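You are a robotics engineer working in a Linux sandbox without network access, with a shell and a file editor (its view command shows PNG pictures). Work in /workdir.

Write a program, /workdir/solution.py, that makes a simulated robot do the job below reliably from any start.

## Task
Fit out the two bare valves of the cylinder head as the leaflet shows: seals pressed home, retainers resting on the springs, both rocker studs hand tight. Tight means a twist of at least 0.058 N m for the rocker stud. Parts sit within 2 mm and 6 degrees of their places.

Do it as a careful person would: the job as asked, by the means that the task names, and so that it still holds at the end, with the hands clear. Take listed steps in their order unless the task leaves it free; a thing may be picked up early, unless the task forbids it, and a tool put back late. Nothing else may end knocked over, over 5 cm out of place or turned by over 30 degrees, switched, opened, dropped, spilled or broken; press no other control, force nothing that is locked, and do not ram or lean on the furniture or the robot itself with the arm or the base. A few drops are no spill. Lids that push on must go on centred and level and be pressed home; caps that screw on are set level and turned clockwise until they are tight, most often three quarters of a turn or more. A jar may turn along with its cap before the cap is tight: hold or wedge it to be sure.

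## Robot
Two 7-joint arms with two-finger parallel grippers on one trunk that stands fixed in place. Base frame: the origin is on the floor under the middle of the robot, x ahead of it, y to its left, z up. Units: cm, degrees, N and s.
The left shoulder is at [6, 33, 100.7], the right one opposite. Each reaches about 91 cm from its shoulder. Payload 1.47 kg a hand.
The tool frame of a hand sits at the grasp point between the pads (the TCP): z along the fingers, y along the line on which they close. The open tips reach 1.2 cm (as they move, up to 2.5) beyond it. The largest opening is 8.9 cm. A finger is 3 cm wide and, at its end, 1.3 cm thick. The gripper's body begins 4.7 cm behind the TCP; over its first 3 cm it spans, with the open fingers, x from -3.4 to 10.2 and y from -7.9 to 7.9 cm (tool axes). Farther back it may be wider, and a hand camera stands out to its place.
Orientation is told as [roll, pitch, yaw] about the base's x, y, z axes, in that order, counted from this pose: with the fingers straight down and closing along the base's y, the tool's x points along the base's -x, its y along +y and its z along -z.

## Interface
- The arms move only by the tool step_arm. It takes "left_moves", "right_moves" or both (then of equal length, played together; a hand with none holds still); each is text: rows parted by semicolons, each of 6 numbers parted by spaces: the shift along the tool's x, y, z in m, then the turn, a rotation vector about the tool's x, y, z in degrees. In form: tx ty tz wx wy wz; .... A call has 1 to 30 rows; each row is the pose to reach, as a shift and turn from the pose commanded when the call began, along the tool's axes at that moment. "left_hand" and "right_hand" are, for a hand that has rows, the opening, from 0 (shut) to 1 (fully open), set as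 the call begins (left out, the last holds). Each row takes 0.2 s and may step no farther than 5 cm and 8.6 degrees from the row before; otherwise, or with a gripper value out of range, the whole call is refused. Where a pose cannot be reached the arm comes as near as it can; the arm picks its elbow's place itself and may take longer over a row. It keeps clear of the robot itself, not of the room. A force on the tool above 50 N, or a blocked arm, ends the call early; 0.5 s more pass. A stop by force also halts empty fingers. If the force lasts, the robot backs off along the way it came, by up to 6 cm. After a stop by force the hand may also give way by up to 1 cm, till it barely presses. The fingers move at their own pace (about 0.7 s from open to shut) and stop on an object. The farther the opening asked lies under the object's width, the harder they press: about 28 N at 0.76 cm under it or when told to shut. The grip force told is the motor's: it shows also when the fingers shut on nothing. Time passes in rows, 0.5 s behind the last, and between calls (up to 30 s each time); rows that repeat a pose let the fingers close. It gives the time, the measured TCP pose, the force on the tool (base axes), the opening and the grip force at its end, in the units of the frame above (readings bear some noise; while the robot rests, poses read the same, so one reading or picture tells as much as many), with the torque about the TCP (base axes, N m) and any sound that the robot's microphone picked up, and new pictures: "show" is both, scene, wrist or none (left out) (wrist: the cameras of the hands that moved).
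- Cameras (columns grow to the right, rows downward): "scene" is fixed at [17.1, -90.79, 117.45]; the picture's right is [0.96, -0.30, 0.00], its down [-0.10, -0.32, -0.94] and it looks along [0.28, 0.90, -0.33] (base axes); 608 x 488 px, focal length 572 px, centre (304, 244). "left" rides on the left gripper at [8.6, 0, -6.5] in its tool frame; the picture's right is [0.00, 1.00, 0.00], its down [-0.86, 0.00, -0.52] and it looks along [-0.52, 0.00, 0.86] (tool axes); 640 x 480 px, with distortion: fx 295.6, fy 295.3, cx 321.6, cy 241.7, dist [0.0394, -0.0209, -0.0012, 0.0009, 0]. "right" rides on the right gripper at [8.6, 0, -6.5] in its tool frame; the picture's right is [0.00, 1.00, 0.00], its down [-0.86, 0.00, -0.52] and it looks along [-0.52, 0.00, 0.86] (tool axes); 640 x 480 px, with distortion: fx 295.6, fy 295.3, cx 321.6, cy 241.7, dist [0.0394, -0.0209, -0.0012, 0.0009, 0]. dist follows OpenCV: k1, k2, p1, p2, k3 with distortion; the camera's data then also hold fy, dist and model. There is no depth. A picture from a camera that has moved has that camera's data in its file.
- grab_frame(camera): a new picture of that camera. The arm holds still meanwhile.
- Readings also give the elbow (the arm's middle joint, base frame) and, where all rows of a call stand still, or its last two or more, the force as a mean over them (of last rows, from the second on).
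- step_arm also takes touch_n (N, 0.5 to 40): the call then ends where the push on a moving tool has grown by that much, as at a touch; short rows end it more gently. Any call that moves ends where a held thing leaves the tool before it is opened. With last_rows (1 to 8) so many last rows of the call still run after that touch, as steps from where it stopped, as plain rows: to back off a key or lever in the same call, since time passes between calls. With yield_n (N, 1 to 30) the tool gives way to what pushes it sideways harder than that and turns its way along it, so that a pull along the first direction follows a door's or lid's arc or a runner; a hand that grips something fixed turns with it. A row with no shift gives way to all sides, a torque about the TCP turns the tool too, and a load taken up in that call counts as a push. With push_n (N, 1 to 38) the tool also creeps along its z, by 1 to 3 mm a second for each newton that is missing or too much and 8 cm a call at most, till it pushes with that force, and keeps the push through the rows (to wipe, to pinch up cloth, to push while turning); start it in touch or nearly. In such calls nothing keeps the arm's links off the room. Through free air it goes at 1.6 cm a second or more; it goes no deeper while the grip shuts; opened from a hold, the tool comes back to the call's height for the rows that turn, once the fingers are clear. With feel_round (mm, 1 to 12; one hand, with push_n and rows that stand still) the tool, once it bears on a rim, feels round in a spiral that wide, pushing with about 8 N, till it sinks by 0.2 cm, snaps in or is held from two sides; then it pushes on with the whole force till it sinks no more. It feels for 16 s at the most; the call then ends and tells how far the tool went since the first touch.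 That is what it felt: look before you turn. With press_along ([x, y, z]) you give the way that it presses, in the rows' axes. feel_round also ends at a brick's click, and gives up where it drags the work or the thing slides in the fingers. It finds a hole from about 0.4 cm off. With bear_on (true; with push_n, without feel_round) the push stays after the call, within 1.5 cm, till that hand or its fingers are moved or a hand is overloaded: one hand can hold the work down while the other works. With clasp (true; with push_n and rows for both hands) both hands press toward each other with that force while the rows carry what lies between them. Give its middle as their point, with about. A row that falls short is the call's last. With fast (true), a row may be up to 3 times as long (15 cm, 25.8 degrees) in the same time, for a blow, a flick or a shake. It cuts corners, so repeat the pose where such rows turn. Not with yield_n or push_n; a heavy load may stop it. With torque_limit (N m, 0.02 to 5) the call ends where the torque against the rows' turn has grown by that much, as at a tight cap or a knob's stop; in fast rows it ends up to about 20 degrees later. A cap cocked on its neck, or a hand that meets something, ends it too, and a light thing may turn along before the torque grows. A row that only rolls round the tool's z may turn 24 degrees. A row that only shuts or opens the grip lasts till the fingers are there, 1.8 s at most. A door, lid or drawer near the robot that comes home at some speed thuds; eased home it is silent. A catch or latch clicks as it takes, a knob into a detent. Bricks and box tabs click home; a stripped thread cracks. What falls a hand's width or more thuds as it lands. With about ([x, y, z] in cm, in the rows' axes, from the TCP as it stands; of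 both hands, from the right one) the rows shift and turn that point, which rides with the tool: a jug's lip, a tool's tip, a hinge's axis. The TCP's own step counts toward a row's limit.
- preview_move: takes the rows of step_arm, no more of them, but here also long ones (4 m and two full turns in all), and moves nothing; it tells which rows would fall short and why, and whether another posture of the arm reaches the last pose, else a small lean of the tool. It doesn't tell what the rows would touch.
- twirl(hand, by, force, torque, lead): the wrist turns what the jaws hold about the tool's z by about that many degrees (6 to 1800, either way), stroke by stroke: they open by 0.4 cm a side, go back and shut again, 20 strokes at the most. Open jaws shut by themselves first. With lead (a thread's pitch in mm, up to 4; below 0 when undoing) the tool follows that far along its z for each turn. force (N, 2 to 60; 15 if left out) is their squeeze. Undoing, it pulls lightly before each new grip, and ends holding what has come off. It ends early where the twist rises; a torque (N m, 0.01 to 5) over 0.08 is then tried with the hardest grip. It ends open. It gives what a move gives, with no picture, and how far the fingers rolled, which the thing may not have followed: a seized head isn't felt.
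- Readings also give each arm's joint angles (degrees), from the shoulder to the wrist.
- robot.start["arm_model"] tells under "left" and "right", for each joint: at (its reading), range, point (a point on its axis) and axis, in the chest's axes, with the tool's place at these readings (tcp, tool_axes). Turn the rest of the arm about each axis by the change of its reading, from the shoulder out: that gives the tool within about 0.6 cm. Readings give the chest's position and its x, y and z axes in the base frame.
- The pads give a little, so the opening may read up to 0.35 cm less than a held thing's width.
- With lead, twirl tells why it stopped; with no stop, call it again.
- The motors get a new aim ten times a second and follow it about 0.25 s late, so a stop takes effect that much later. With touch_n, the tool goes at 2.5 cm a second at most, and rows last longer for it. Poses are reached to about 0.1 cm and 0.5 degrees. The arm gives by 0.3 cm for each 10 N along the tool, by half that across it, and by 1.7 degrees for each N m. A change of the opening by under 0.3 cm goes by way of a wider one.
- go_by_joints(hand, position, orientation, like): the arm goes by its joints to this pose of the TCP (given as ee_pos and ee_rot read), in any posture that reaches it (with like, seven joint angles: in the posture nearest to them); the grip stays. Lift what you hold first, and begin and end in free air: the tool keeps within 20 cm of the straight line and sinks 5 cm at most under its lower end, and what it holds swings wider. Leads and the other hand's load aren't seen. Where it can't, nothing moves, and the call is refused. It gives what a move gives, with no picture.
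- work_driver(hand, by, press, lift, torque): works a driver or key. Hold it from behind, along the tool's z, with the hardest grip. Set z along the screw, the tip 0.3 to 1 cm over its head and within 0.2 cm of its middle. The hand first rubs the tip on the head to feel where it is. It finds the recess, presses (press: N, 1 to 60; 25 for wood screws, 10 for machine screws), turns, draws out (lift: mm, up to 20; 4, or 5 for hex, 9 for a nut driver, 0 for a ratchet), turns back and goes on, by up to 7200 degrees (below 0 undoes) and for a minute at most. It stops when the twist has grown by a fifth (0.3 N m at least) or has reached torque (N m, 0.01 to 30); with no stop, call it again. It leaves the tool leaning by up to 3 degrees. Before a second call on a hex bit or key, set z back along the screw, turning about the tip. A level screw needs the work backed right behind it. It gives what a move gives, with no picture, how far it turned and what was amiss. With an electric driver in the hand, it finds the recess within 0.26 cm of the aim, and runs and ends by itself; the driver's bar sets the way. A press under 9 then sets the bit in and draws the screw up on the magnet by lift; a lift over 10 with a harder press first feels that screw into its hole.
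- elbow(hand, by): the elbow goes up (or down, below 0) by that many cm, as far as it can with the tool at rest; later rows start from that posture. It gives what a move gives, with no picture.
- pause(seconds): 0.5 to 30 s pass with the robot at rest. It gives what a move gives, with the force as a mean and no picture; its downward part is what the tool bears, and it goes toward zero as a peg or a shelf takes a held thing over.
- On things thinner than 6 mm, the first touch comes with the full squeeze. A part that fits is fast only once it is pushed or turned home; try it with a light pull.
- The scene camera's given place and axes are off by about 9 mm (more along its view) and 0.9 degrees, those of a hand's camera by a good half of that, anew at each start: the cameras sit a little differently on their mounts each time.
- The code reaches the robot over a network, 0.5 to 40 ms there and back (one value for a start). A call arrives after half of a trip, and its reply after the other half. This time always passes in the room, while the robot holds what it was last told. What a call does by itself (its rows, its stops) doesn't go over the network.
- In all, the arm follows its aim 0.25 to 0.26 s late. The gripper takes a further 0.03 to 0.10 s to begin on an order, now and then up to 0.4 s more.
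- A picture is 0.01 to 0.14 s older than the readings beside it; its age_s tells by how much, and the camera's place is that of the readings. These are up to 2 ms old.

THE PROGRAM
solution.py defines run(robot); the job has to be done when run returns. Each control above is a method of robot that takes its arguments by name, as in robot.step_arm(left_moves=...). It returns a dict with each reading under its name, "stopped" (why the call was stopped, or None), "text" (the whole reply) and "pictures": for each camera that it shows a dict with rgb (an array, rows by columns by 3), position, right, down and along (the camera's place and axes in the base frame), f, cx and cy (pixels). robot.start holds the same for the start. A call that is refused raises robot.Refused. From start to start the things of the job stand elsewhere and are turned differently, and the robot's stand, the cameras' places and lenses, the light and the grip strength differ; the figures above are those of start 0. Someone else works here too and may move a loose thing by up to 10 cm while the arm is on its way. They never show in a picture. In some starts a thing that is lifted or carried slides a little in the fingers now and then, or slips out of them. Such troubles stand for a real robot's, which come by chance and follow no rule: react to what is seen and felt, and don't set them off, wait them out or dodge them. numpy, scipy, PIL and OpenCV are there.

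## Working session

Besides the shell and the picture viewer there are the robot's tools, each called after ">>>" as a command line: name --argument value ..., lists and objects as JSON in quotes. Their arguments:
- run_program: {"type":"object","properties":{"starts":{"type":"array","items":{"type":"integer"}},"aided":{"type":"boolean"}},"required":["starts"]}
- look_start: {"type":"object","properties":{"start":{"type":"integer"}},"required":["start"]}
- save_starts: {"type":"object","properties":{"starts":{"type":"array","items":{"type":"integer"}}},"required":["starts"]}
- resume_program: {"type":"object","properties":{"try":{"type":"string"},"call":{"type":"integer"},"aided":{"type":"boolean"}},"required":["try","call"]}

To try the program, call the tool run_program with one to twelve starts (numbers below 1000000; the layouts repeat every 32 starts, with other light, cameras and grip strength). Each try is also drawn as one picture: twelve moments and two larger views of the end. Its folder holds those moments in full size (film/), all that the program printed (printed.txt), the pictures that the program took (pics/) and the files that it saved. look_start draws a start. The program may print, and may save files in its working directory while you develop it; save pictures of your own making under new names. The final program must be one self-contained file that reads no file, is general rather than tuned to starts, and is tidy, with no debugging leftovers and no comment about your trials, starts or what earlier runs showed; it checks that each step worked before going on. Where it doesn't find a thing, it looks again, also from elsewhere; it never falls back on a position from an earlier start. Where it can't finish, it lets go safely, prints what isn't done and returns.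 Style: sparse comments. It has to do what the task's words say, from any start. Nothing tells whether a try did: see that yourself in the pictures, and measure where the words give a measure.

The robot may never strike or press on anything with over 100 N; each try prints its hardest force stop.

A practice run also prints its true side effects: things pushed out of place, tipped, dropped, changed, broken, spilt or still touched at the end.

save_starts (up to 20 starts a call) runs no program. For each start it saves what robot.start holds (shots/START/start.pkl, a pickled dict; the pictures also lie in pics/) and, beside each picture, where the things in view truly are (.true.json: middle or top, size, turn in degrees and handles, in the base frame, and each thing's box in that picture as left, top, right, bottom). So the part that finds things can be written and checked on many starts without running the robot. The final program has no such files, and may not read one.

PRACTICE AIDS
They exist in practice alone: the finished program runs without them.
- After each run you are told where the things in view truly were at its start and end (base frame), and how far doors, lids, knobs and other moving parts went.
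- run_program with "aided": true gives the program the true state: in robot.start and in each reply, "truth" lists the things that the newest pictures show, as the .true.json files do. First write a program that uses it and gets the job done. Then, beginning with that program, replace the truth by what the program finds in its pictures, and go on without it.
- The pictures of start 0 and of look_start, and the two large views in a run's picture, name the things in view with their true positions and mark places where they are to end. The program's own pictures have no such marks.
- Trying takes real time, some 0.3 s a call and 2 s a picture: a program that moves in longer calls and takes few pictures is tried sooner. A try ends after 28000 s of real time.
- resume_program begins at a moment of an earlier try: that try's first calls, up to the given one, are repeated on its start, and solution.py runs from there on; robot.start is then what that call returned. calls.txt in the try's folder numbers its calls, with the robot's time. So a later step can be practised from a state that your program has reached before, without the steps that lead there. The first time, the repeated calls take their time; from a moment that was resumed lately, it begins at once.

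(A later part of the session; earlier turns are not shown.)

```bash
cd /workdir; cat src/a_base.py src/b_view.py src/c_shape.py
```

```text
"""Fits the valve gear to the two bare valves of the cylinder head, as the leaflet shows.

All places are in the head's frame, in cm: the origin lies on the deck, on the line of the
valves and at mid length; x points away from the robot, y to its left, z up.
"""
import re
from collections import namedtuple
from contextlib import suppress
from functools import cache, reduce
from itertools import product

import cv2
import numpy as np
from scipy.ndimage import map_coordinates
from scipy.spatial.transform import Rotation

X, Y, Z = np.eye(3)
DOWN = np.diag([-1.0, 1.0, -1.0])
SIDES = ("left", "right")

TABLE, RACK_TOP, RACK_X = -11.2, -9.6, -17.0
VALVES = {"left": 7.955, "right": 3.215}
FITTED = np.array([-19.12, -14.38, -7.955, -3.215, 14.38, 19.12])
STEM_TOP, GUIDE_TOP, STUD_X, BOSS_TOP = 5.2, 1.8, 4.6, 2.2
# Drilled holes that serve as landmarks: x, y, z, radius.
HOLES = np.array(
    [(-8.165, s * y, -3.5, 0.63) for y in (5.795, 16.49, 23.48) for s in (-1, 1)]
    + [(x, s * 10.985, 1.06, 0.29) for x in (-5.075, 8.92) for s in (-1, 1)]
    + [(-2.59, k * 11.165, 0, 0.63) for k in range(-2, 3)]
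    + [(6.595, k * 11.17, 0, 0.62) for k in range(-1, 2)]
    + [(STUD_X, y, BOSS_TOP, 0.53) for y in VALVES.values()]
    + [(RACK_X, y, RACK_TOP, 0.53) for y in (-13.6, -17.2)])


class Trouble(Exception):
    """A step did not work out."""


class Lost(Trouble):
    """A part is not where it was thought to be."""


class Short(Trouble):
    """An arm fell short of a pose."""


def norm(v):
    return np.linalg.norm(v, axis=-1)


def unit(v):
    return v / (norm(v)[..., None] + 1e-12)


def turn(vector):
    return cv2.Rodrigues(np.asarray(vector, float))[0]


def about(axis, degrees):
    return turn(axis * np.radians(degrees))


def angle(a, b):
    return np.degrees(np.arccos(np.clip(np.sum(a * b, -1), -1, 1)))


def wrap(degrees):
    return (degrees + 180) % 360 - 180


def frame_of(axis):
    """The least turn that takes the z axis to this one."""
    side = np.cross(Z, axis)
    return about(unit(side) if norm(side) > 1e-6 else X, angle(Z, axis))


def hand_axes(yaw, tilt):
    """Fingers down, camera toward the robot at yaw 0; a positive tilt raises the camera."""
    return about(Z, yaw) @ about(Y, tilt) @ DOWN


def tip_reach(gap):
    """How far the fingertips lie beyond the TCP at this opening."""
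    return np.sqrt(5.5 ** 2 - (gap / 2 - 0.9) ** 2) - 3.0


# ---------------------------------------------------------------- cameras

def dark_spots(rgb):
    """Centres and radii, in pixels, of the dark ellipses on an even ground."""
    grey = cv2.cvtColor(rgb, cv2.COLOR_RGB2GRAY).astype(np.float32)
    ground = cv2.morphologyEx(cv2.GaussianBlur(grey, (0, 0), 1), cv2.MORPH_CLOSE, np.ones((41, 41)))
    dark = (grey + 3 < 0.5 * (ground + 3)).astype(np.uint8)
    spots = []
    for outline in cv2.findContours(dark, cv2.RETR_LIST, cv2.CHAIN_APPROX_NONE)[0]:
        area = cv2.contourArea(outline)
        if not 8 <= len(outline) <= 160 or area < 6:
            continue
        (x, y), (w, h), slant = cv2.fitEllipse(outline)
        if not 0.88 < area / (np.pi * w * h / 4 + 1e-9) < 1.1 or min(w, h) < 0.3 * max(w, h):
            continue
        r, x0, y0 = int(max(w, h) / 2 + 5), round(x), round(y)
        if not (r <= x0 < grey.shape[1] - r and r <= y0 < grey.shape[0] - r):
            continue
        rows, cols = np.mgrid[y0 - r:y0 + r + 1, x0 - r:x0 + r + 1]
        patch = grey[rows, cols]
        q = (cols - x + 1j * (rows - y)) * np.exp(-1j * np.radians(slant))
        core, edge, rim = ((q.real / (w / 2 + k)) ** 2 + (q.imag / (h / 2 + k)) ** 2 < 1
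                           for k in (-0.2 * min(w, h), 2.2, 4))
        if not core.any():
            continue
        ring = patch[rim & ~edge]
        low, high = np.median(patch[core]), np.median(ring)
        if low >= 0.55 * high or np.percentile(ring, 5) < 0.6 * high:
            continue
        weight = np.clip((0.8 * high + 0.2 * low - patch) / (0.6 * (high - low)), 0, 1) * edge
        spots.append((np.average(cols, weights=weight), np.average(rows, weights=weight), max(w, h) / 2 + 0.5))
    return np.array(spots).reshape(-1, 3)


class View:
    """A hand camera's picture, with the places of the camera and of the tool."""

    def __init__(self, reply, side, reading):
        picture = reply["pictures"][side]
        self.side, self.rgb, self.gap = side, np.asarray(picture["rgb"]), reply[side + "_finger_gap"]
        self.focal = np.array([picture["f"], picture.get("fy", picture["f"])])
        self.centre = np.array([picture["cx"], picture["cy"]])
        self.dist = np.array(picture.get("dist", np.zeros(5)), float)
        self.eye = np.array(picture["position"], float)
        self.axes = np.array([picture["right"], picture["down"], picture["along"]], float).T
        self.reading = self.tool = reading
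        self.spots = dark_spots(self.rgb)

    def project(self, points):
        q = (points - self.eye) @ self.axes
        depth = np.maximum(q[..., 2], 0.1)
        x, y = q[..., 0] / depth, q[..., 1] / depth
        r = np.minimum(x * x + y * y, 2.2)
        k1, k2, p1, p2, _ = self.dist
        k = 1 + k1 * r + k2 * r * r
        return np.stack([x * k + 2 * p1 * x * y + p2 * (r + 2 * x * x),
                         y * k + p1 * (r + 2 * y * y) + 2 * p2 * x * y], -1) * self.focal + self.centre

    def rays(self, pixels):
        flat = ((np.reshape(pixels, (-1, 1, 2)) - self.centre) / self.focal).astype(float)
        flat = cv2.undistortPoints(flat, np.eye(3), self.dist)[:, 0]
        return unit(np.c_[flat, np.ones(len(flat))] @ self.axes.T)

    def on_level(self, pixels, height):
        rays = self.rays(pixels)
        return self.eye + rays * ((height - self.eye[2]) / np.minimum(rays[:, 2], -1e-3))[:, None]

    def spot_size(self, points, radius):
        return radius * self.focal[0] / np.maximum((points - self.eye) @ self.axes[:, 2], 0.1)


def find_head(view):
    """Lets the dark spots vote for the head's place: (votes, x, y, z, yaw) in the base frame."""
    best = (0,)
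    if len(view.spots) < 6:
        return best
    for height in np.arange(78.0, 91.0, 2.0):
        seen, holes = [], []
        for hole in HOLES:
            points = view.on_level(view.spots[:, :2], height + hole[2])
            fits = np.abs(np.log(view.spots[:, 2] / view.spot_size(points, hole[3]))) < 0.5
            seen += list(points[fits, :2])
            holes += [hole[:2]] * fits.sum()
        for yaw in np.radians(np.arange(-21, 22, 1.5)) if seen else ():
            origins = np.array(seen) - np.array(holes) @ turn(Z * yaw)[:2, :2].T
            weights = np.exp(-norm(origins[:, None] - origins) ** 2 / 0.9)
            votes = weights.sum(1)
            k = votes.argmax()
            if votes[k] > best[0]:
                best = (votes[k], *(weights[k] @ origins / votes[k]), height, yaw)
    return best


class Calibration:
    """Kalman filter for the head's place and for how each camera sits on its hand."""

    JITTER = np.array([0.045] * 3 + [0.001] * 3)

    def __init__(self, head, views):
        self.state = np.r_[head, np.zeros(12)]
        self.spread = np.diag(np.square([1.5, 1.5, 2.5, 0.04] + ([0.5] * 3 + [0.01] * 3) * 2))
        self.mounts = {v.side: ((v.eye - v.reading[0]) @ v.reading[1], v.reading[1].T @ v.axes) for v in views}

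    def to_head(self, position, axes=np.eye(3), state=None):
        state = self.state if state is None else state
        back = turn(-Z * state[3])
        return back @ (position - state[:3]), back @ axes

    def mount(self, side, state=None):
        error = (self.state if state is None else state)[4 + 6 * SIDES.index(side):][:6]
        position, axes = self.mounts[side]
        return position + error[:3], axes @ turn(error[3:])

    def felt_height(self, height):
        gain = self.spread[2] / (self.spread[2, 2] + 0.04 ** 2)
        self.state, self.spread = self.state + gain * (height - self.state[2]), self.spread - np.outer(gain, self.spread[2])

    def pose(self, view, state):
        position, axes = self.to_head(*view.reading, state)
        position, axes = position + state[16:19], turn(state[19:]) @ axes
        offset, lens = self.mount(view.side, state)
        view.tool, view.eye, view.axes = (position, axes), position + axes @ offset, axes @ lens

    def place(self, view, learn=True):
        """Sets the view's pose by the holes that it shows, and tells how many they are."""
        def predict(state):
            self.pose(view, state)
            return view.project(HOLES[:, :3])

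        prior = np.r_[self.state, np.zeros(6)]
        spread = np.diag(np.r_[np.zeros(16), self.JITTER ** 2])
        spread[:16, :16] = self.spread
        state, pairs = prior, []
        for _ in range(4 if len(view.spots) else 0):
            slopes = np.stack([predict(state + d) - predict(state - d) for d in np.eye(22) * 1e-4], -1) / 2e-4
            misses = view.spots[:, :2] - predict(state)[:, None] - (slopes @ (prior - state))[:, None]
            sizes = view.spots[:, 2] / view.spot_size(HOLES[:, :3], HOLES[:, 3])[:, None]
            pairs, change, after = self.associate(misses, np.abs(np.log(sizes)) < 0.4, slopes, spread)
            state = prior + change
        if len(pairs) < (3 if np.trace(self.spread) > 0.5 else 2):
            state = prior
        elif learn and len(pairs) > 3:
            self.state, self.spread = state[:16], after[:16, :16]
        self.pose(view, state)
        return len(pairs)

    @staticmethod
    def associate(misses, allowed, slopes, spread):
        """The largest set of hole and spot pairs that agree, grown from each likely first pair."""
        def distances(change, spread):
            inverse = np.linalg.inv(slopes @ spread @ slopes.transpose(0, 2, 1) + 0.06 * np.eye(2))
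            rest = misses - (slopes @ change)[:, None]
            return np.where(allowed, np.einsum("hsi,hij,hsj->hs", rest, inverse, rest), np.inf), rest, inverse

        best = ([], np.zeros(22), spread)
        first = distances(best[1], spread)[0]
        for seed in np.argsort(first, axis=None)[:12]:
            pairs, change, now = [], np.zeros(22), spread
            hole, spot = np.unravel_index(seed, first.shape)
            if (hole, spot) in best[0]:
                continue
            while True:
                far, rest, inverse = distances(change, now)
                if pairs:
                    far[[h for h, _ in pairs]] = np.inf
                    hole, spot = np.unravel_index(far.argmin(), far.shape)
                if far[hole, spot] > 14:
                    break
                gain = now @ slopes[hole].T @ inverse[hole]
                change, now = change + gain @ rest[hole, spot], now - gain @ slopes[hole] @ now
                pairs.append((hole, spot))
            if len(pairs) > len(best[0]):
                best = (pairs, change, (now + now.T) / 2)
        return best


# ---------------------------------------------------------------- shapes

def outside(*excess):
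    """Signed distance to a solid, from how far a point exceeds it along each of its axes."""
    return np.sqrt(sum(np.maximum(e, 0) ** 2 for e in excess)) + np.minimum(reduce(np.maximum, excess), 0)


def beyond(value, low, high):
    return np.maximum(low - value, value - high)


def nearest(values, choices):
    """For each value, the index of the nearest of the rising choices."""
    choices = np.asarray(choices)
    return np.searchsorted((choices[1:] + choices[:-1]) / 2, values)


PEGS = [-9.5, -4.9, -0.15, 4.7, 9.2, 12.6, 16.6, 21.2, 26.0]
# Rows of upright cylinders: x, their y, radius, top.
POSTS = [(RACK_X, PEGS, [0.85, 0.85, 1, 1, 0.6, 0.6, 1.05, 1.05, 1.05], [-8.9] * 4 + [-9.2] * 2 + [-8.6] * 3),
         (RACK_X, PEGS[:2] + PEGS[6:], [0.45] * 2 + [0.6] * 3, [-8.4] * 2 + [-8.15] * 3),
         (0, FITTED, 1.6, 4.85), (STUD_X, FITTED, 0.5, 6.9),
         (0, sorted([*FITTED, *VALVES.values()]), 0.435, STEM_TOP), (0, sorted(VALVES.values()), 0.675, GUIDE_TOP)]
CORNER, CELL = np.array([-30, -47, -12.2]), 0.25


def room_model(x, y, z):
    """Distance to the table, the rack, the head and what stands round them."""
    ends = np.abs(y) - 25
    down, out = 0.46 * (x + 9.75) - 0.888 * (z + 4.4), -0.888 * (x + 9.75) - 0.46 * (z + 4.4)
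    basin = outside(beyond(x, -4.6, 8.4), ends + 1, -z)
    solids = [
        z - TABLE, 0.9 * (19.5 + 0.4 * np.maximum(z, 0) - x), outside(y + 44, z - 6), outside(47 - y, z + 8),
        outside(np.abs(x - RACK_X) - 2.8, beyond(y, -27.6, 29), z - RACK_TOP),
        outside(np.abs(x - RACK_X) - 1.3, np.abs(y + 23.2) - 2, z + 8.4),
        np.maximum(outside(beyond(x, -5.7, 9.4), ends, z - 1.06), -basin),
        outside(np.maximum(out, 0.868 * (z + 4.4) - 0.496 * (x + 9.75)), x + 5, ends),
        outside(np.hypot(down - 2.5, np.abs(np.abs(y) - 11.2) - 9) - 2.2, beyond(out, -1, 0.4)),
        outside(beyond(x, -8.8, 0), np.abs(np.abs(y) - 18) - 2, z + 10.2),
        outside(beyond(x, 3.4, 5.8), np.abs(y - 5.585) - 3.7, z - BOSS_TOP),
        outside(beyond(x, 3.4, 7.9), np.abs(y - FITTED[nearest(y, FITTED)]) - 1.35, z - 3.45)]
    for row_x, row_y, radius, top in POSTS:
        k = nearest(y, row_y)
        row_y, radius, top = (np.broadcast_to(v, len(row_y))[k] for v in (row_y, radius, top))
        solids.append(outside(np.hypot(x - row_x, y - row_y) - radius, z - top))
    return reduce(np.minimum, solids)


@cache
def room_grid():
    xs, ys, zs = [low + CELL * np.arange(count) for low, count in zip(CORNER, (208, 390, 96))]
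    return np.array([room_model(x, ys[:, None], zs) for x in xs], np.float32)


def room_distance(points):
    return map_coordinates(room_grid(), np.moveaxis((points - CORNER) / CELL, -1, 0), order=1, mode="nearest")


def ring(radius, height, count):
    """Points round the z axis, and the steps between them."""
    a = (np.arange(count) + 0.5) * 2 * np.pi / count
    return (np.c_[radius * np.cos(a), radius * np.sin(a), np.full(count, height)],
            np.c_[-np.sin(a), np.cos(a), np.zeros(count)] * 2 * np.pi * radius / count)


def line(start, end, spacing=0.3):
    start, end = np.array(start, float), np.array(end, float)
    count = int(np.ceil(norm(end - start) / spacing))
    step = (end - start) / count
    return start + (np.arange(count) + 0.5)[:, None] * step, np.tile(step, (count, 1))


def joined(pieces):
    return [np.concatenate(column) for column in zip(*pieces)]


class Round:
    """A part made of tubes (bore radius, outer radius, bottom, top) that stand on its origin."""

    round, anchor = True, 0 * Z

    def __init__(self, name, colour, sure, tubes, holds, drop=0.0, plain=0.0):
        self.name, self.colour, self.sure, self.tubes, self.drop = name, colour, sure, tubes, drop
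        self.holds = [(height, 2 * outer, low, high) for height in holds for _, outer, low, high in tubes if low < height < high]
        self.radius, self.height = max(tube[1] for tube in tubes), tubes[-1][3]
        self.middle = Z * self.height / 2
        rims = [(tubes[0][0], 0), (tubes[-1][0], self.height)] + [(tube[1], z) for tube in tubes for z in tube[2:]]
        self.rims = joined(ring(r, z, int(12 + 16 * r)) for r, z in rims if r)
        faces, around = [], []
        for inner, outer, low, high in tubes:
            for z in line([low], [high], 0.5)[0][:, 0]:
                faces += [ring(outer, z, 14)[0]] * (high - low > 0.3)
                around.append(ring(outer + 0.3, z, 28)[0])
            faces += [ring((inner + outer) / 2, z, 14)[0] for z in (low, high)]
            around += [ring(outer - 0.2, z, 10)[0] for z in (low - 0.35, high + 0.35)]
        self.faces, self.around = np.concatenate(faces), np.concatenate(around)
        self.plain = self.faces[:, 2] < plain

    def distance(self, points, solid=False):
        r, z = np.hypot(points[..., 0], points[..., 1]), points[..., 2]
        return np.min([outside(beyond(r, -9 if solid or not inner else inner, outer), beyond(z, low, high))
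                       for inner, outer, low, high in self.tubes], 0)

    def edges(self, eye):
        pieces = [self.rims]
        for _, outer, low, high in self.tubes:
            if high - low > 0.3 and norm(eye[:2]) > 1.2 * outer:
                for side in (-1, 1):
                    a = np.arctan2(eye[1], eye[0]) + side * np.arccos(outer / norm(eye[:2]))
                    pieces.append(line(*[(outer * np.cos(a), outer * np.sin(a), z) for z in (low, high)], 0.2))
        return joined(pieces)


class Plate:
    """The guide plate; its origin lies under the middle of its two holes, its prongs point along x.

    It is held by the ends of its riser, so that the fingertips stay off what it is set on.
    """

    name, colour, round, sure = "guide plate", "black", False, 0.6
    height, radius, holds, drop = 1.2, 3.7, [(1.05, 6.52, 0.6, 1.2)], 0.0
    middle, anchor = np.array([0.4, 0, 0.3]), np.array([1.5, 0, 0])
    PRONGS = (-3.04, -1.7, 1.7, 3.04)

    def __init__(self):
        pieces = [line((-1.1, -2.9, 0.3), (-1.1, 2.9, 0.3)), line((1.1, -3.26, 1.19), (1.1, 3.26, 1.19))]
        hole, corners = ring(0.61, 0.3, 20), ring(0.57, 0.3, 12)
        for side in (-1, 1):
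            corner = (corners[0][:, 0] < 0) & (corners[0][:, 1] * side > 0)
            pieces += [(hole[0] + Y * 2.37 * side, hole[1]), line((-0.5, 3.46 * side, 0.3), (0.5, 3.46 * side, 0.3), 0.15),
                       (corners[0][corner] + [-0.53, 2.89 * side, 0], corners[1][corner])]
        for y, z in product(self.PRONGS, (0.96, 1.19)):
            pieces += [line((1.45, y + side, z), (3.28, y + side, z)) for side in (-0.22, 0.22)]
            pieces.append(line((3.28, y - 0.22, z), (3.28, y + 0.22, z), 0.15))
        pieces += [line((1.33, a + 0.22, 1.19), (1.33, b - 0.22, 1.19)) for a, b in zip(self.PRONGS, self.PRONGS[1:])]
        self.rims = joined(pieces)
        self.faces = np.concatenate([line((x, -1.5, 0.3), (x, 1.5, 0.3), 0.5)[0] for x in (-0.8, 0, 0.8)]
                                    + [line((-0.85, y, 0.3), (1, y, 0.3), 0.5)[0] for y in (-3.2, 3.2)]
                                    + [line((1.5, y, 1.19), (3.2, y, 1.19), 0.4)[0] for y in self.PRONGS])
        self.around = np.concatenate([line((-1.5, -3, 0.3), (-1.5, 3, 0.3), 0.5)[0]]
                                     + [line((-1, y, 0.3), (1, y, 0.3), 0.5)[0] for y in (-3.9, 3.9)]
                                     + [line((2, y, 1.2), (3, y, 1.2), 0.5)[0] for y in (-2.37, -0.8, 0, 0.8, 2.37)])
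        self.plain = np.zeros(len(self.faces), bool)

    def distance(self, points, solid=False):
        x, y, z = np.moveaxis(points, -1, 0)
        base = outside(outside(np.abs(x) - 0.53, np.abs(y) - 2.89) - 0.57, beyond(z, 0, 0.3))
        prongs = outside(beyond(x, 1.33, 3.28), np.abs(np.abs(np.abs(y) - 2.37) - 0.67) - 0.22, beyond(z, 0.96, 1.19))
        riser = outside(beyond(x, 1.1, 1.33), np.abs(y) - 3.26, beyond(z, 0, 1.19))
        return np.min([base if solid else np.maximum(base, 0.61 - np.hypot(x, np.abs(y) - 2.37)), prongs, riser], 0)

    def edges(self, eye):
        return self.rims


# sure: the score at which a part counts as seen; holds: the heights at which it may be gripped, the best
# first; drop: how far above its place it may be let go; plain: the height below which it lacks its colour.
SHIM = Round("shim", "red", 0.95, [(0.72, 1.63, 0, 0.13)], [0.07], drop=0.8)
SEAT = Round("seat", "brass", 0.75, [(0.71, 1.64, 0, 0.14), (0.71, 1.01, 0.14, 0.78)], [0.6, 0.07], drop=0.2)
SEAL = Round("seal", "blue", 0.45, [(0.68, 0.87, 0, 1.1), (0.43, 0.65, 1.1, 1.48)], [0.65], plain=0.3)
SPRING = Round("spring", "black", 0.5, [(1.13, 1.55, 0, 5.08)], [4.3, 3.2])
RETAINER = Round("retainer", "pale", 0.33, [(0.58, 0.92, 0, 0.47), (0.69, 1.51, 0.47, 0.95)], [0.7], drop=0.3)
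STUD = Round("stud", "steel", 0.5, [(0, 0.43, 0, 1.5), (0, 0.92, 1.5, 2.28), (0, 0.43, 2.28, 5.85)], [5.0, 4.0, 2.0])
PLATE = Plate()


class Part:
    def __init__(self, shape, position, axes=np.eye(3)):
        self.shape, self.position, self.axes = shape, np.array(position, float), axes
        self.score = self.edge_score = 0.0

    @classmethod
    def around(cls, shape, middle, axes=np.eye(3)):
        return cls(shape, middle - axes @ shape.middle, axes)

    @property
    def middle(self):
        return self.place(self.shape.middle)

    @property
    def lean(self):
        return angle(self.axes[:, 2], Z)

    def place(self, points):
        return points @ self.axes.T + self.position

    def local(self, points):
        return (points - self.position) @ self.axes

    def moved(self, position, axes):
        """Takes it from the frame of this pose into the head's."""
        return Part(self.shape, position + axes @ self.position, axes @ self.axes)

    def within(self, position, axes):
        """Takes it from the head's frame into that of this pose."""
        return Part(self.shape, (self.position - position) @ axes, axes.T @ self.axes)

    def distance(self, points):
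        return self.shape.distance(self.local(points), solid=True)

    def sunk(self, others=()):
        """How deep it reaches into the room or the other parts."""
        return -clearance(self.place(self.shape.faces), others).min()


def clearance(points, parts=()):
    distance = room_distance(points)
    x, y, z = np.moveaxis(points, -1, 0).copy()
    for part in parts:
        middle, span = part.middle, max(part.shape.radius, part.shape.height / 2) + 2.5
        if (near := (np.abs(y - middle[1]) < span) & (np.abs(x - middle[0]) < span) & (z < middle[2] + span)).any():
            distance[near] = np.minimum(distance[near], part.distance(points[near]))
    return distance
```

```bash
cd /workdir; cat src/d_see.py
```

```text
# ---------------------------------------------------------------- finding parts

EDGE, COLOURED, PLAIN = range(3)


def ramp(value, low, high):
    return np.clip((value - low) / (high - low), 0, 1)


def sample(image, pixels):
    flat = pixels.astype(np.float32).reshape(-1, pixels.shape[-2], 2)
    return cv2.remap(image, flat, None, cv2.INTER_LINEAR).reshape(pixels.shape[:-1] + image.shape[2:])


class Sight:
    """What a view shows of edges and of the parts' colours."""

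    BLURS = (0, 1.2, 2.5)
    WOOD = np.array([(x, y, TABLE) for x in (-26, -24, -22, -11.5) for y in range(-36, 37, 3)], float)
    RACK = np.array([(x, y, RACK_TOP) for x in (-19.2, -14.8) for y in range(-19, 29, 2)], float)
    DECK = np.array([(x, y, 0) for x in (-3.6, 2.5, 7.8) for y in range(-21, 22, 3)], float)

    def __init__(self, view):
        self.view = view
        self.free = np.ones(view.rgb.shape[:2], np.float32)
        for side in (-1, 1):
            corners = [(x, side * (view.gap / 2 + out), tip_reach(view.gap) - height)
                       for x in (-1.6, 1.6) for out, height in ((0, -0.1), (0.6, -0.1), (0, 8), (4, 8))]
            cv2.fillConvexPoly(self.free, cv2.convexHull(np.int32(view.project(view.tool[0] + corners @ view.tool[1].T))), 0)
        self.free[:2] = self.free[-55:] = self.free[:, [0, 1, -2, -1]] = 0
        red, green, blue = cv2.split(np.log(cv2.GaussianBlur(view.rgb.astype(np.float32), (0, 0), 0.7) + 12))
        light, warmth, redness = (red + green + blue) / 3, red - blue, red - green

        slopes = [cv2.Scharr(c, -1, 1, 0) / 32 + 1j * cv2.Scharr(c, -1, 0, 1) / 32
                  for c in (light, cv2.GaussianBlur(warmth, (0, 0), 0.5) * 1.3)]
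        strength = np.sqrt(sum(np.abs(s) ** 2 for s in slopes)) + 1e-6
        field = sum(s * s for s in slopes) / strength / (cv2.dilate(strength, np.ones((5, 5))) + 0.025)
        self.edges = self.levels(np.dstack([field.real, field.imag]).astype(np.float32), 0.35)

        wood, rack, deck = (view.project(p[self.shows(p + 0.1 * Z)]) for p in (self.WOOD, self.RACK, self.DECK))
        casts = [sample(warmth, p) - own for p, own in ((wood, 0.24), (rack, 0), (deck, -0.05)) if len(p)]
        warmth = cv2.GaussianBlur(warmth, (0, 0), 0.6) - (np.median(np.concatenate(casts)) if casts else 0)
        shade = (np.median(sample(light, rack)) if len(rack) > 7 else np.percentile(light, 90)) - light
        blue, red = ramp(-warmth, 0.25, 0.55), ramp(redness, 0.3, 0.5)
        pale = ramp(-warmth, -0.17, -0.07) * (1 - blue)
        steel = pale * ramp(shade, 0.05, 0.3)
        self.colours = {name: self.levels(np.uint8(255 * image)) for name, image in dict(
            blue=blue, red=red, brass=ramp(warmth, 0.33, 0.52) * (1 - red), pale=pale, steel=steel,
            black=(steel + ramp(shade, 0.8, 1.3) * (1 - blue)) / 2).items()}

    def levels(self, image, gain=0.0):
        return [cv2.addWeighted(cv2.GaussianBlur(image, (0, 0), blur), 1 + gain * blur, image, 0, 0) if blur else image
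                for blur in self.BLURS]

    def shows(self, points, parts=()):
        """Which points lie in the picture, hidden neither by a finger nor by the room or the parts."""
        view = self.view
        pixels = view.project(points)
        shown = sample(self.free, pixels) > 0.5
        in_tool = (points - view.tool[0]) @ view.tool[1]
        shown |= (np.abs(in_tool[:, 1]) < view.gap / 2 + 0.1) & (np.abs(pixels - view.centre) < view.centre - [4, 58]).all(1)
        shown &= (points - view.eye) @ view.axes[:, 2] > 3
        steps = np.array([0.4, 0.8, 1.2, 1.7, 2.3, 3, 3.7, 4.5, 5.5, 6.5, 7.5, 9, 11, 14])[:, None, None]
        way = view.eye - points[shown]
        shown[shown] = (clearance(points[shown] + np.minimum(steps, 0.7 * norm(way)[:, None]) * unit(way), parts) > 0).all(0)
        return shown

    def model(self, part, others):
        """The part's visible edges and colour probes, with their pixels and how these follow its pose."""
        view, shape = self.view, part.shape
        eye = part.local(view.eye)

        def clear(points, steps):
            return (shape.distance(points + steps[:, None, None] * unit(eye - points)) > -0.012).all(0)

        ahead = np.r_[np.arange(0.06, 1, 0.1), np.arange(1.1, 4.6, 0.22)]
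        edges, steps = shape.edges(eye)
        points = np.concatenate([edges, shape.faces, shape.around])
        kinds = np.r_[np.full(len(edges), EDGE), np.where(shape.plain, PLAIN, COLOURED), np.full(len(shape.around), PLAIN)]
        keep = clear(points, ahead)
        keep[-len(shape.around):] &= clear(shape.around, -ahead)
        whole = np.bincount(kinds[keep], minlength=3) + 1e-6
        keep[keep] = self.shows(part.place(points[keep]), others)
        share = keep[kinds == EDGE].sum() / whole[EDGE]
        if share < 0.25:
            return None
        world, kinds = part.place(points[keep]), kinds[keep]
        pixels = view.project(world)
        moves = [*np.eye(3), *[np.cross(axis, world - part.middle) for axis in np.eye(3)]]
        slopes = np.stack([view.project(world + 0.01 * move) - pixels for move in moves]) / 0.01
        along = (view.project(part.place((edges + 0.01 * steps)[keep[:len(edges)]])) - pixels[kinds == EDGE]) @ [100, 100j]
        normals = -along ** 2 / (np.abs(along) + 1e-9)
        tones = np.where(kinds == PLAIN, -1 / whole[PLAIN], 1 / whole[COLOURED])[kinds != EDGE]
        length = np.abs(along).sum()
        return pixels, slopes, np.c_[normals.real, normals.imag], tones * length / share, length

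    def rate(self, shape, model, changes, level):
        """Sums of the edges' and of the colour's support for each change of the pose."""
        pixels, slopes, normals, tones, _ = model
        pixels = pixels + np.tensordot(changes, slopes, 1)
        edges = (sample(self.edges[level], pixels[:, :len(normals)]) * normals).sum((1, 2))
        colour = sample(self.colours[shape.colour][level], pixels[:, len(normals):]) @ tones / 255 if len(tones) else 0 * edges
        return np.array([edges, colour])


def fit(part, sights, play, others=(), basis=np.eye(3), colour=0.6, stages=4):
    """The pose near the part's that the sights support best.

    The play is how far it may shift (cm) and turn (degrees) along and about the axes of the basis.
    """
    play = np.array(play) * ([1] * 3 + [np.pi / 180] * 3)
    scale = np.kron(np.eye(2), basis.T) * play[:, None]
    random = np.random.default_rng(0)
    gone, spread = np.zeros(6), np.eye(6)
    part = Part(part.shape, part.position, part.axes)
    for stage in range(stages + 1):
        models = [(sight, model) for sight in sights if (model := sight.model(part, others))]
        if not models:
            return part
        length = sum(model[4] for _, model in models)

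        def rate(changes, level):
            return sum(sight.rate(part.shape, model, changes @ scale, level) for sight, model in models) / length

        if stage == stages:
            part.edge_score, tone = rate(np.zeros((1, 6)), 0)[:, 0]
            part.score = part.edge_score + colour * tone
            return part
        mean = np.zeros(6)
        for _ in range(3):
            tries = mean + random.standard_normal((160, 6)) @ np.linalg.cholesky(spread + 1e-5 * np.eye(6)).T
            blur = np.mean([np.tensordot((tries[:20] - mean) @ scale, m[1][:, ::5], 1).std() for _, m in models])
            edges, colours = rate(tries, 0 if stage == stages - 1 else np.searchsorted([1.2, 3], blur))
            best = tries[np.argsort(0.008 * ((tries + gone) ** 2).sum(1) - edges - colour * colours)[:16]]
            spread = 0.25 * spread + 0.75 * (best - mean).T @ (best - mean) / 16
            mean = best.mean(0)
        gone, change = gone + mean, mean @ scale
        part = Part.around(part.shape, part.middle + change[:3], turn(change[3:]) @ part.axes)


def likeliest(parts):
    return max(parts, key=lambda part: part.score)


def ground(x, y):
    """The height of the table, the rack or the deck."""
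    return np.select([(np.abs(x - RACK_X) < 2.8) & (beyond(y, -27.6, 29) < 0), (x > -4.6) & (np.abs(y) < 24)],
                     [RACK_TOP, 0], TABLE)


def resting(shape, x, y, lean=0, heading=0):
    """A part on the ground there, leaning so much toward the heading."""
    lean += 6 * (shape is STUD and lean == 90)
    part = Part.around(shape, np.array([x, y, 0.0]), about(Z, heading) @ about(Y, lean))
    part.position[2] += ground(x, y) - part.place(shape.rims[0])[:, 2].min() + 0.3 * (shape is PLATE)
    return part


def settled(part):
    """Sets a disc that seems to lie flat on the ground exactly so."""
    flat = resting(part.shape, *part.middle[:2], 180 * (part.lean > 90))
    if part.shape.height < 1 and not 7 < part.lean < 173 and abs(flat.middle[2] - part.middle[2]) < 0.25:
        part.position, part.axes = flat.position, flat.axes
    return part


def guesses(shape, x, y):
    """Ways in which a part may rest there, each with its play: the plain ones, and those that need a prop."""
    def ways(leans, step, play, lift=0):
        parts = [resting(shape, x, y, lean, heading) for lean in leans for heading in range(0, 360, step)]
        return [(Part(shape, part.position + lift * Z, part.axes), play) for part in parts]

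    if shape is PLATE:
        return ways([0], 30, (0.8, 0.8, 0.2, 2, 2, 14), 1.2 * (ground(x, y) == RACK_TOP)), []
    if shape.height < 1:
        flat, propped = (0.35, 0.35, 0.07, 1, 1, 0), (0.35, 0.35, 0.25, 10, 10, 0)
        if np.hypot(x - RACK_X, y - PEGS[nearest(y, PEGS)]) < 2:
            return ways([0], 360, propped[:3] + flat[3:], 0.85) + ways([0], 360, flat), ways([20], 60, propped)
        sides = 1 if shape is SHIM else 2
        return ways([0, 180][:sides], 360, flat), ways([20, 160][:sides], 60, propped)
    standing = ways([0, 180] if shape is SEAL else [0], 360, (0.4, 0.4, 0.05, 1, 1, 0))
    if shape is SEAL:
        return standing + ways([90], 45, (0.3, 0.3, 0.05, 1, 1, 22)), ways([60], 45, (0.3, 0.3, 0.15, 15, 15, 22))
    lying = ways([90], 30, (0.7, 0.7, 0.05, 1, 1, 14))
    return standing + lying[:6 if shape is SPRING else 12], []


def tumbles(part):
    """Ways in which a part that looks much like this one may lean on something, either side up."""
    shape, lifts = part.shape, np.arange(-1.5, 3, 0.15)
    flips = [np.eye(3), about(X, 180)][:1 + (shape in (PLATE, SEAT, RETAINER))]
    for flip, lean, heading in product(flips, (22, 42), range(0, 360, 60)):
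        guess = Part.around(shape, part.middle, about(about(Z, heading) @ Y, lean) @ part.axes @ flip)
        free = room_distance(guess.place(shape.faces) + lifts[:, None, None] * Z).min(1) > -0.15
        if free.any():
            yield Part(shape, guess.position + lifts[free.argmax()] * Z, guess.axes), (0.5, 0.5, 0.3, 11, 11, 11)


def best_pose(shape, x, y, sights, others):
    """The part of this shape that the sights show best near the place."""
    spots = np.r_[ring(1, 0.8, 6)[0], ring(0.7, 1.7, 6)[0]] + [x, y, ground(x, y)]
    sights = [sight for sight in sights if sight.shows(spots).mean() > 0.3]
    sights = sorted(sights, key=lambda sight: norm(sight.view.eye - [x, y, TABLE]))[:5]

    def rated(part, doubt):
        # An upright seat also shows nearly all the edges of an overturned one.
        part.score -= doubt + 0.18 * (shape is SEAT and part.lean > 90)
        return part

    def best(ways, doubt):
        tries = [(rated(fit(guess, sights[:3], play, others, stages=1), 0), play) for guess, play in ways]
        return [fit(part, sights, np.multiply(play, 0.6), others) for part, play in sorted(tries, key=lambda tried: -tried[0].score)[:3]]

    plain, propped = guesses(shape, x, y)
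    fits = [rated(part, doubt) for ways, doubt in ((plain, 0), (propped, 0.03)) for part in best(ways, doubt)]
    first = likeliest(fits)
    if first.edge_score < 0.52 and first.score > 0.55 * shape.sure:
        fits += [rated(part, 0.08) for part in best(tumbles(first), 0)]
    for part in fits:
        part.score -= 2 * max(0, part.sunk(others) - 0.2)
    return settled(likeliest(fits))


class Search:
    """Looks for parts in several sights at once, either on the table and the rack or on the head's deck."""

    def __init__(self, sights, deck=False):
        self.sights = sights
        self.x, self.y = np.meshgrid(np.arange(*(-5, 9) if deck else (-28, 3), 0.25), np.arange(-44, 47, 0.25), indexing="ij")
        floor = ground(self.x, self.y)
        roomy = (floor == RACK_TOP) | (room_distance(np.dstack([self.x, self.y, floor + 0.6])) > 0.3)
        self.zone = roomy & ((floor == 0) == deck)
        self.layers = [self.layer(height) for height in (0.9, 1.6)]

    def layer(self, height):
        """Maps of the colours and of the edges at a height over the ground, as a mean of the sights."""
        points = np.dstack([self.x, self.y, ground(self.x, self.y) + height])
        coarse = points[::4, ::4] + [0.4, 0.4, 0]
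        maps, total = {}, 0.1
        for sight in self.sights:
            shown = sight.shows(coarse.reshape(-1, 3)).reshape(coarse.shape[:2]).repeat(4, 0).repeat(4, 1)
            share, pixels = shown * self.zone * (20 / norm(points - sight.view.eye)) ** 2, sight.view.project(points)
            heading = unit(sight.view.project(points + 0.1 * X) - pixels) @ [1, 1j]
            seen = {name: sample(levels[0], pixels) / 255 for name, levels in sight.colours.items()}
            seen["edges"] = sample(sight.edges[1], pixels) @ [1, -1j] * heading ** 2
            maps = {name: maps.get(name, 0) + share * values for name, values in seen.items()}
            total = total + share
        return {name: values / total * (total > 0.15) for name, values in maps.items()}

    def peaks(self, shape, taken, count):
        """Likely places: more of the part's colour lies there than round them, or a disc's rim."""
        votes, size = 0, 4 * min(shape.radius, 3)
        offsets = np.arange(-9, 10)[:, None] + 1j * np.arange(-9, 10) + 1e-6
        rim = np.exp(-(np.abs(offsets) - size) ** 2) * (np.abs(offsets) / offsets) ** 2
        for maps in self.layers:
            colour = maps[shape.colour]
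            level = cv2.GaussianBlur(colour, (0, 0), 0.55 * size) - 0.9 * cv2.GaussianBlur(colour, (0, 0), 1.5 * size)
            if shape.height < 1:
                level += 2 * (cv2.filter2D(maps["edges"].real, -1, rim.real)
                              - cv2.filter2D(maps["edges"].imag, -1, rim.imag)) / np.abs(rim).sum()
            votes = np.maximum(votes, level * self.zone)
        for part in taken:
            points = np.dstack([self.x, self.y, np.full_like(self.x, part.middle[2])])
            votes[(part.distance(points) < 0.5 * shape.radius) | (norm(points - part.middle) < 1.2)] = 0
        for _ in range(count):
            k = np.unravel_index(votes.argmax(), votes.shape)
            if votes[k] < 0.05:
                return
            yield self.x[k], self.y[k]
            votes[np.hypot(self.x - self.x[k], self.y - self.y[k]) < 1 + shape.radius] = 0

    def find(self, shape, count, taken):
        """Up to so many parts of the shape, apart from those already taken."""
        found = []
        for x, y in self.peaks(shape, taken, count + 5):
            if sum(part.score > 1.3 * shape.sure for part in found) >= count:
                break
            if all(norm(part.middle[:2] - [x, y]) > shape.radius + 1 for part in found if part.score > shape.sure):
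                found.append(best_pose(shape, x, y, self.sights, taken))
        found = sorted((part for part in found if part.score > shape.sure), key=lambda part: -part.score)
        return [part for k, part in enumerate(found)
                if all(norm(part.middle - other.middle) > 1.5 * shape.radius for other in found[:k])][:count]
```

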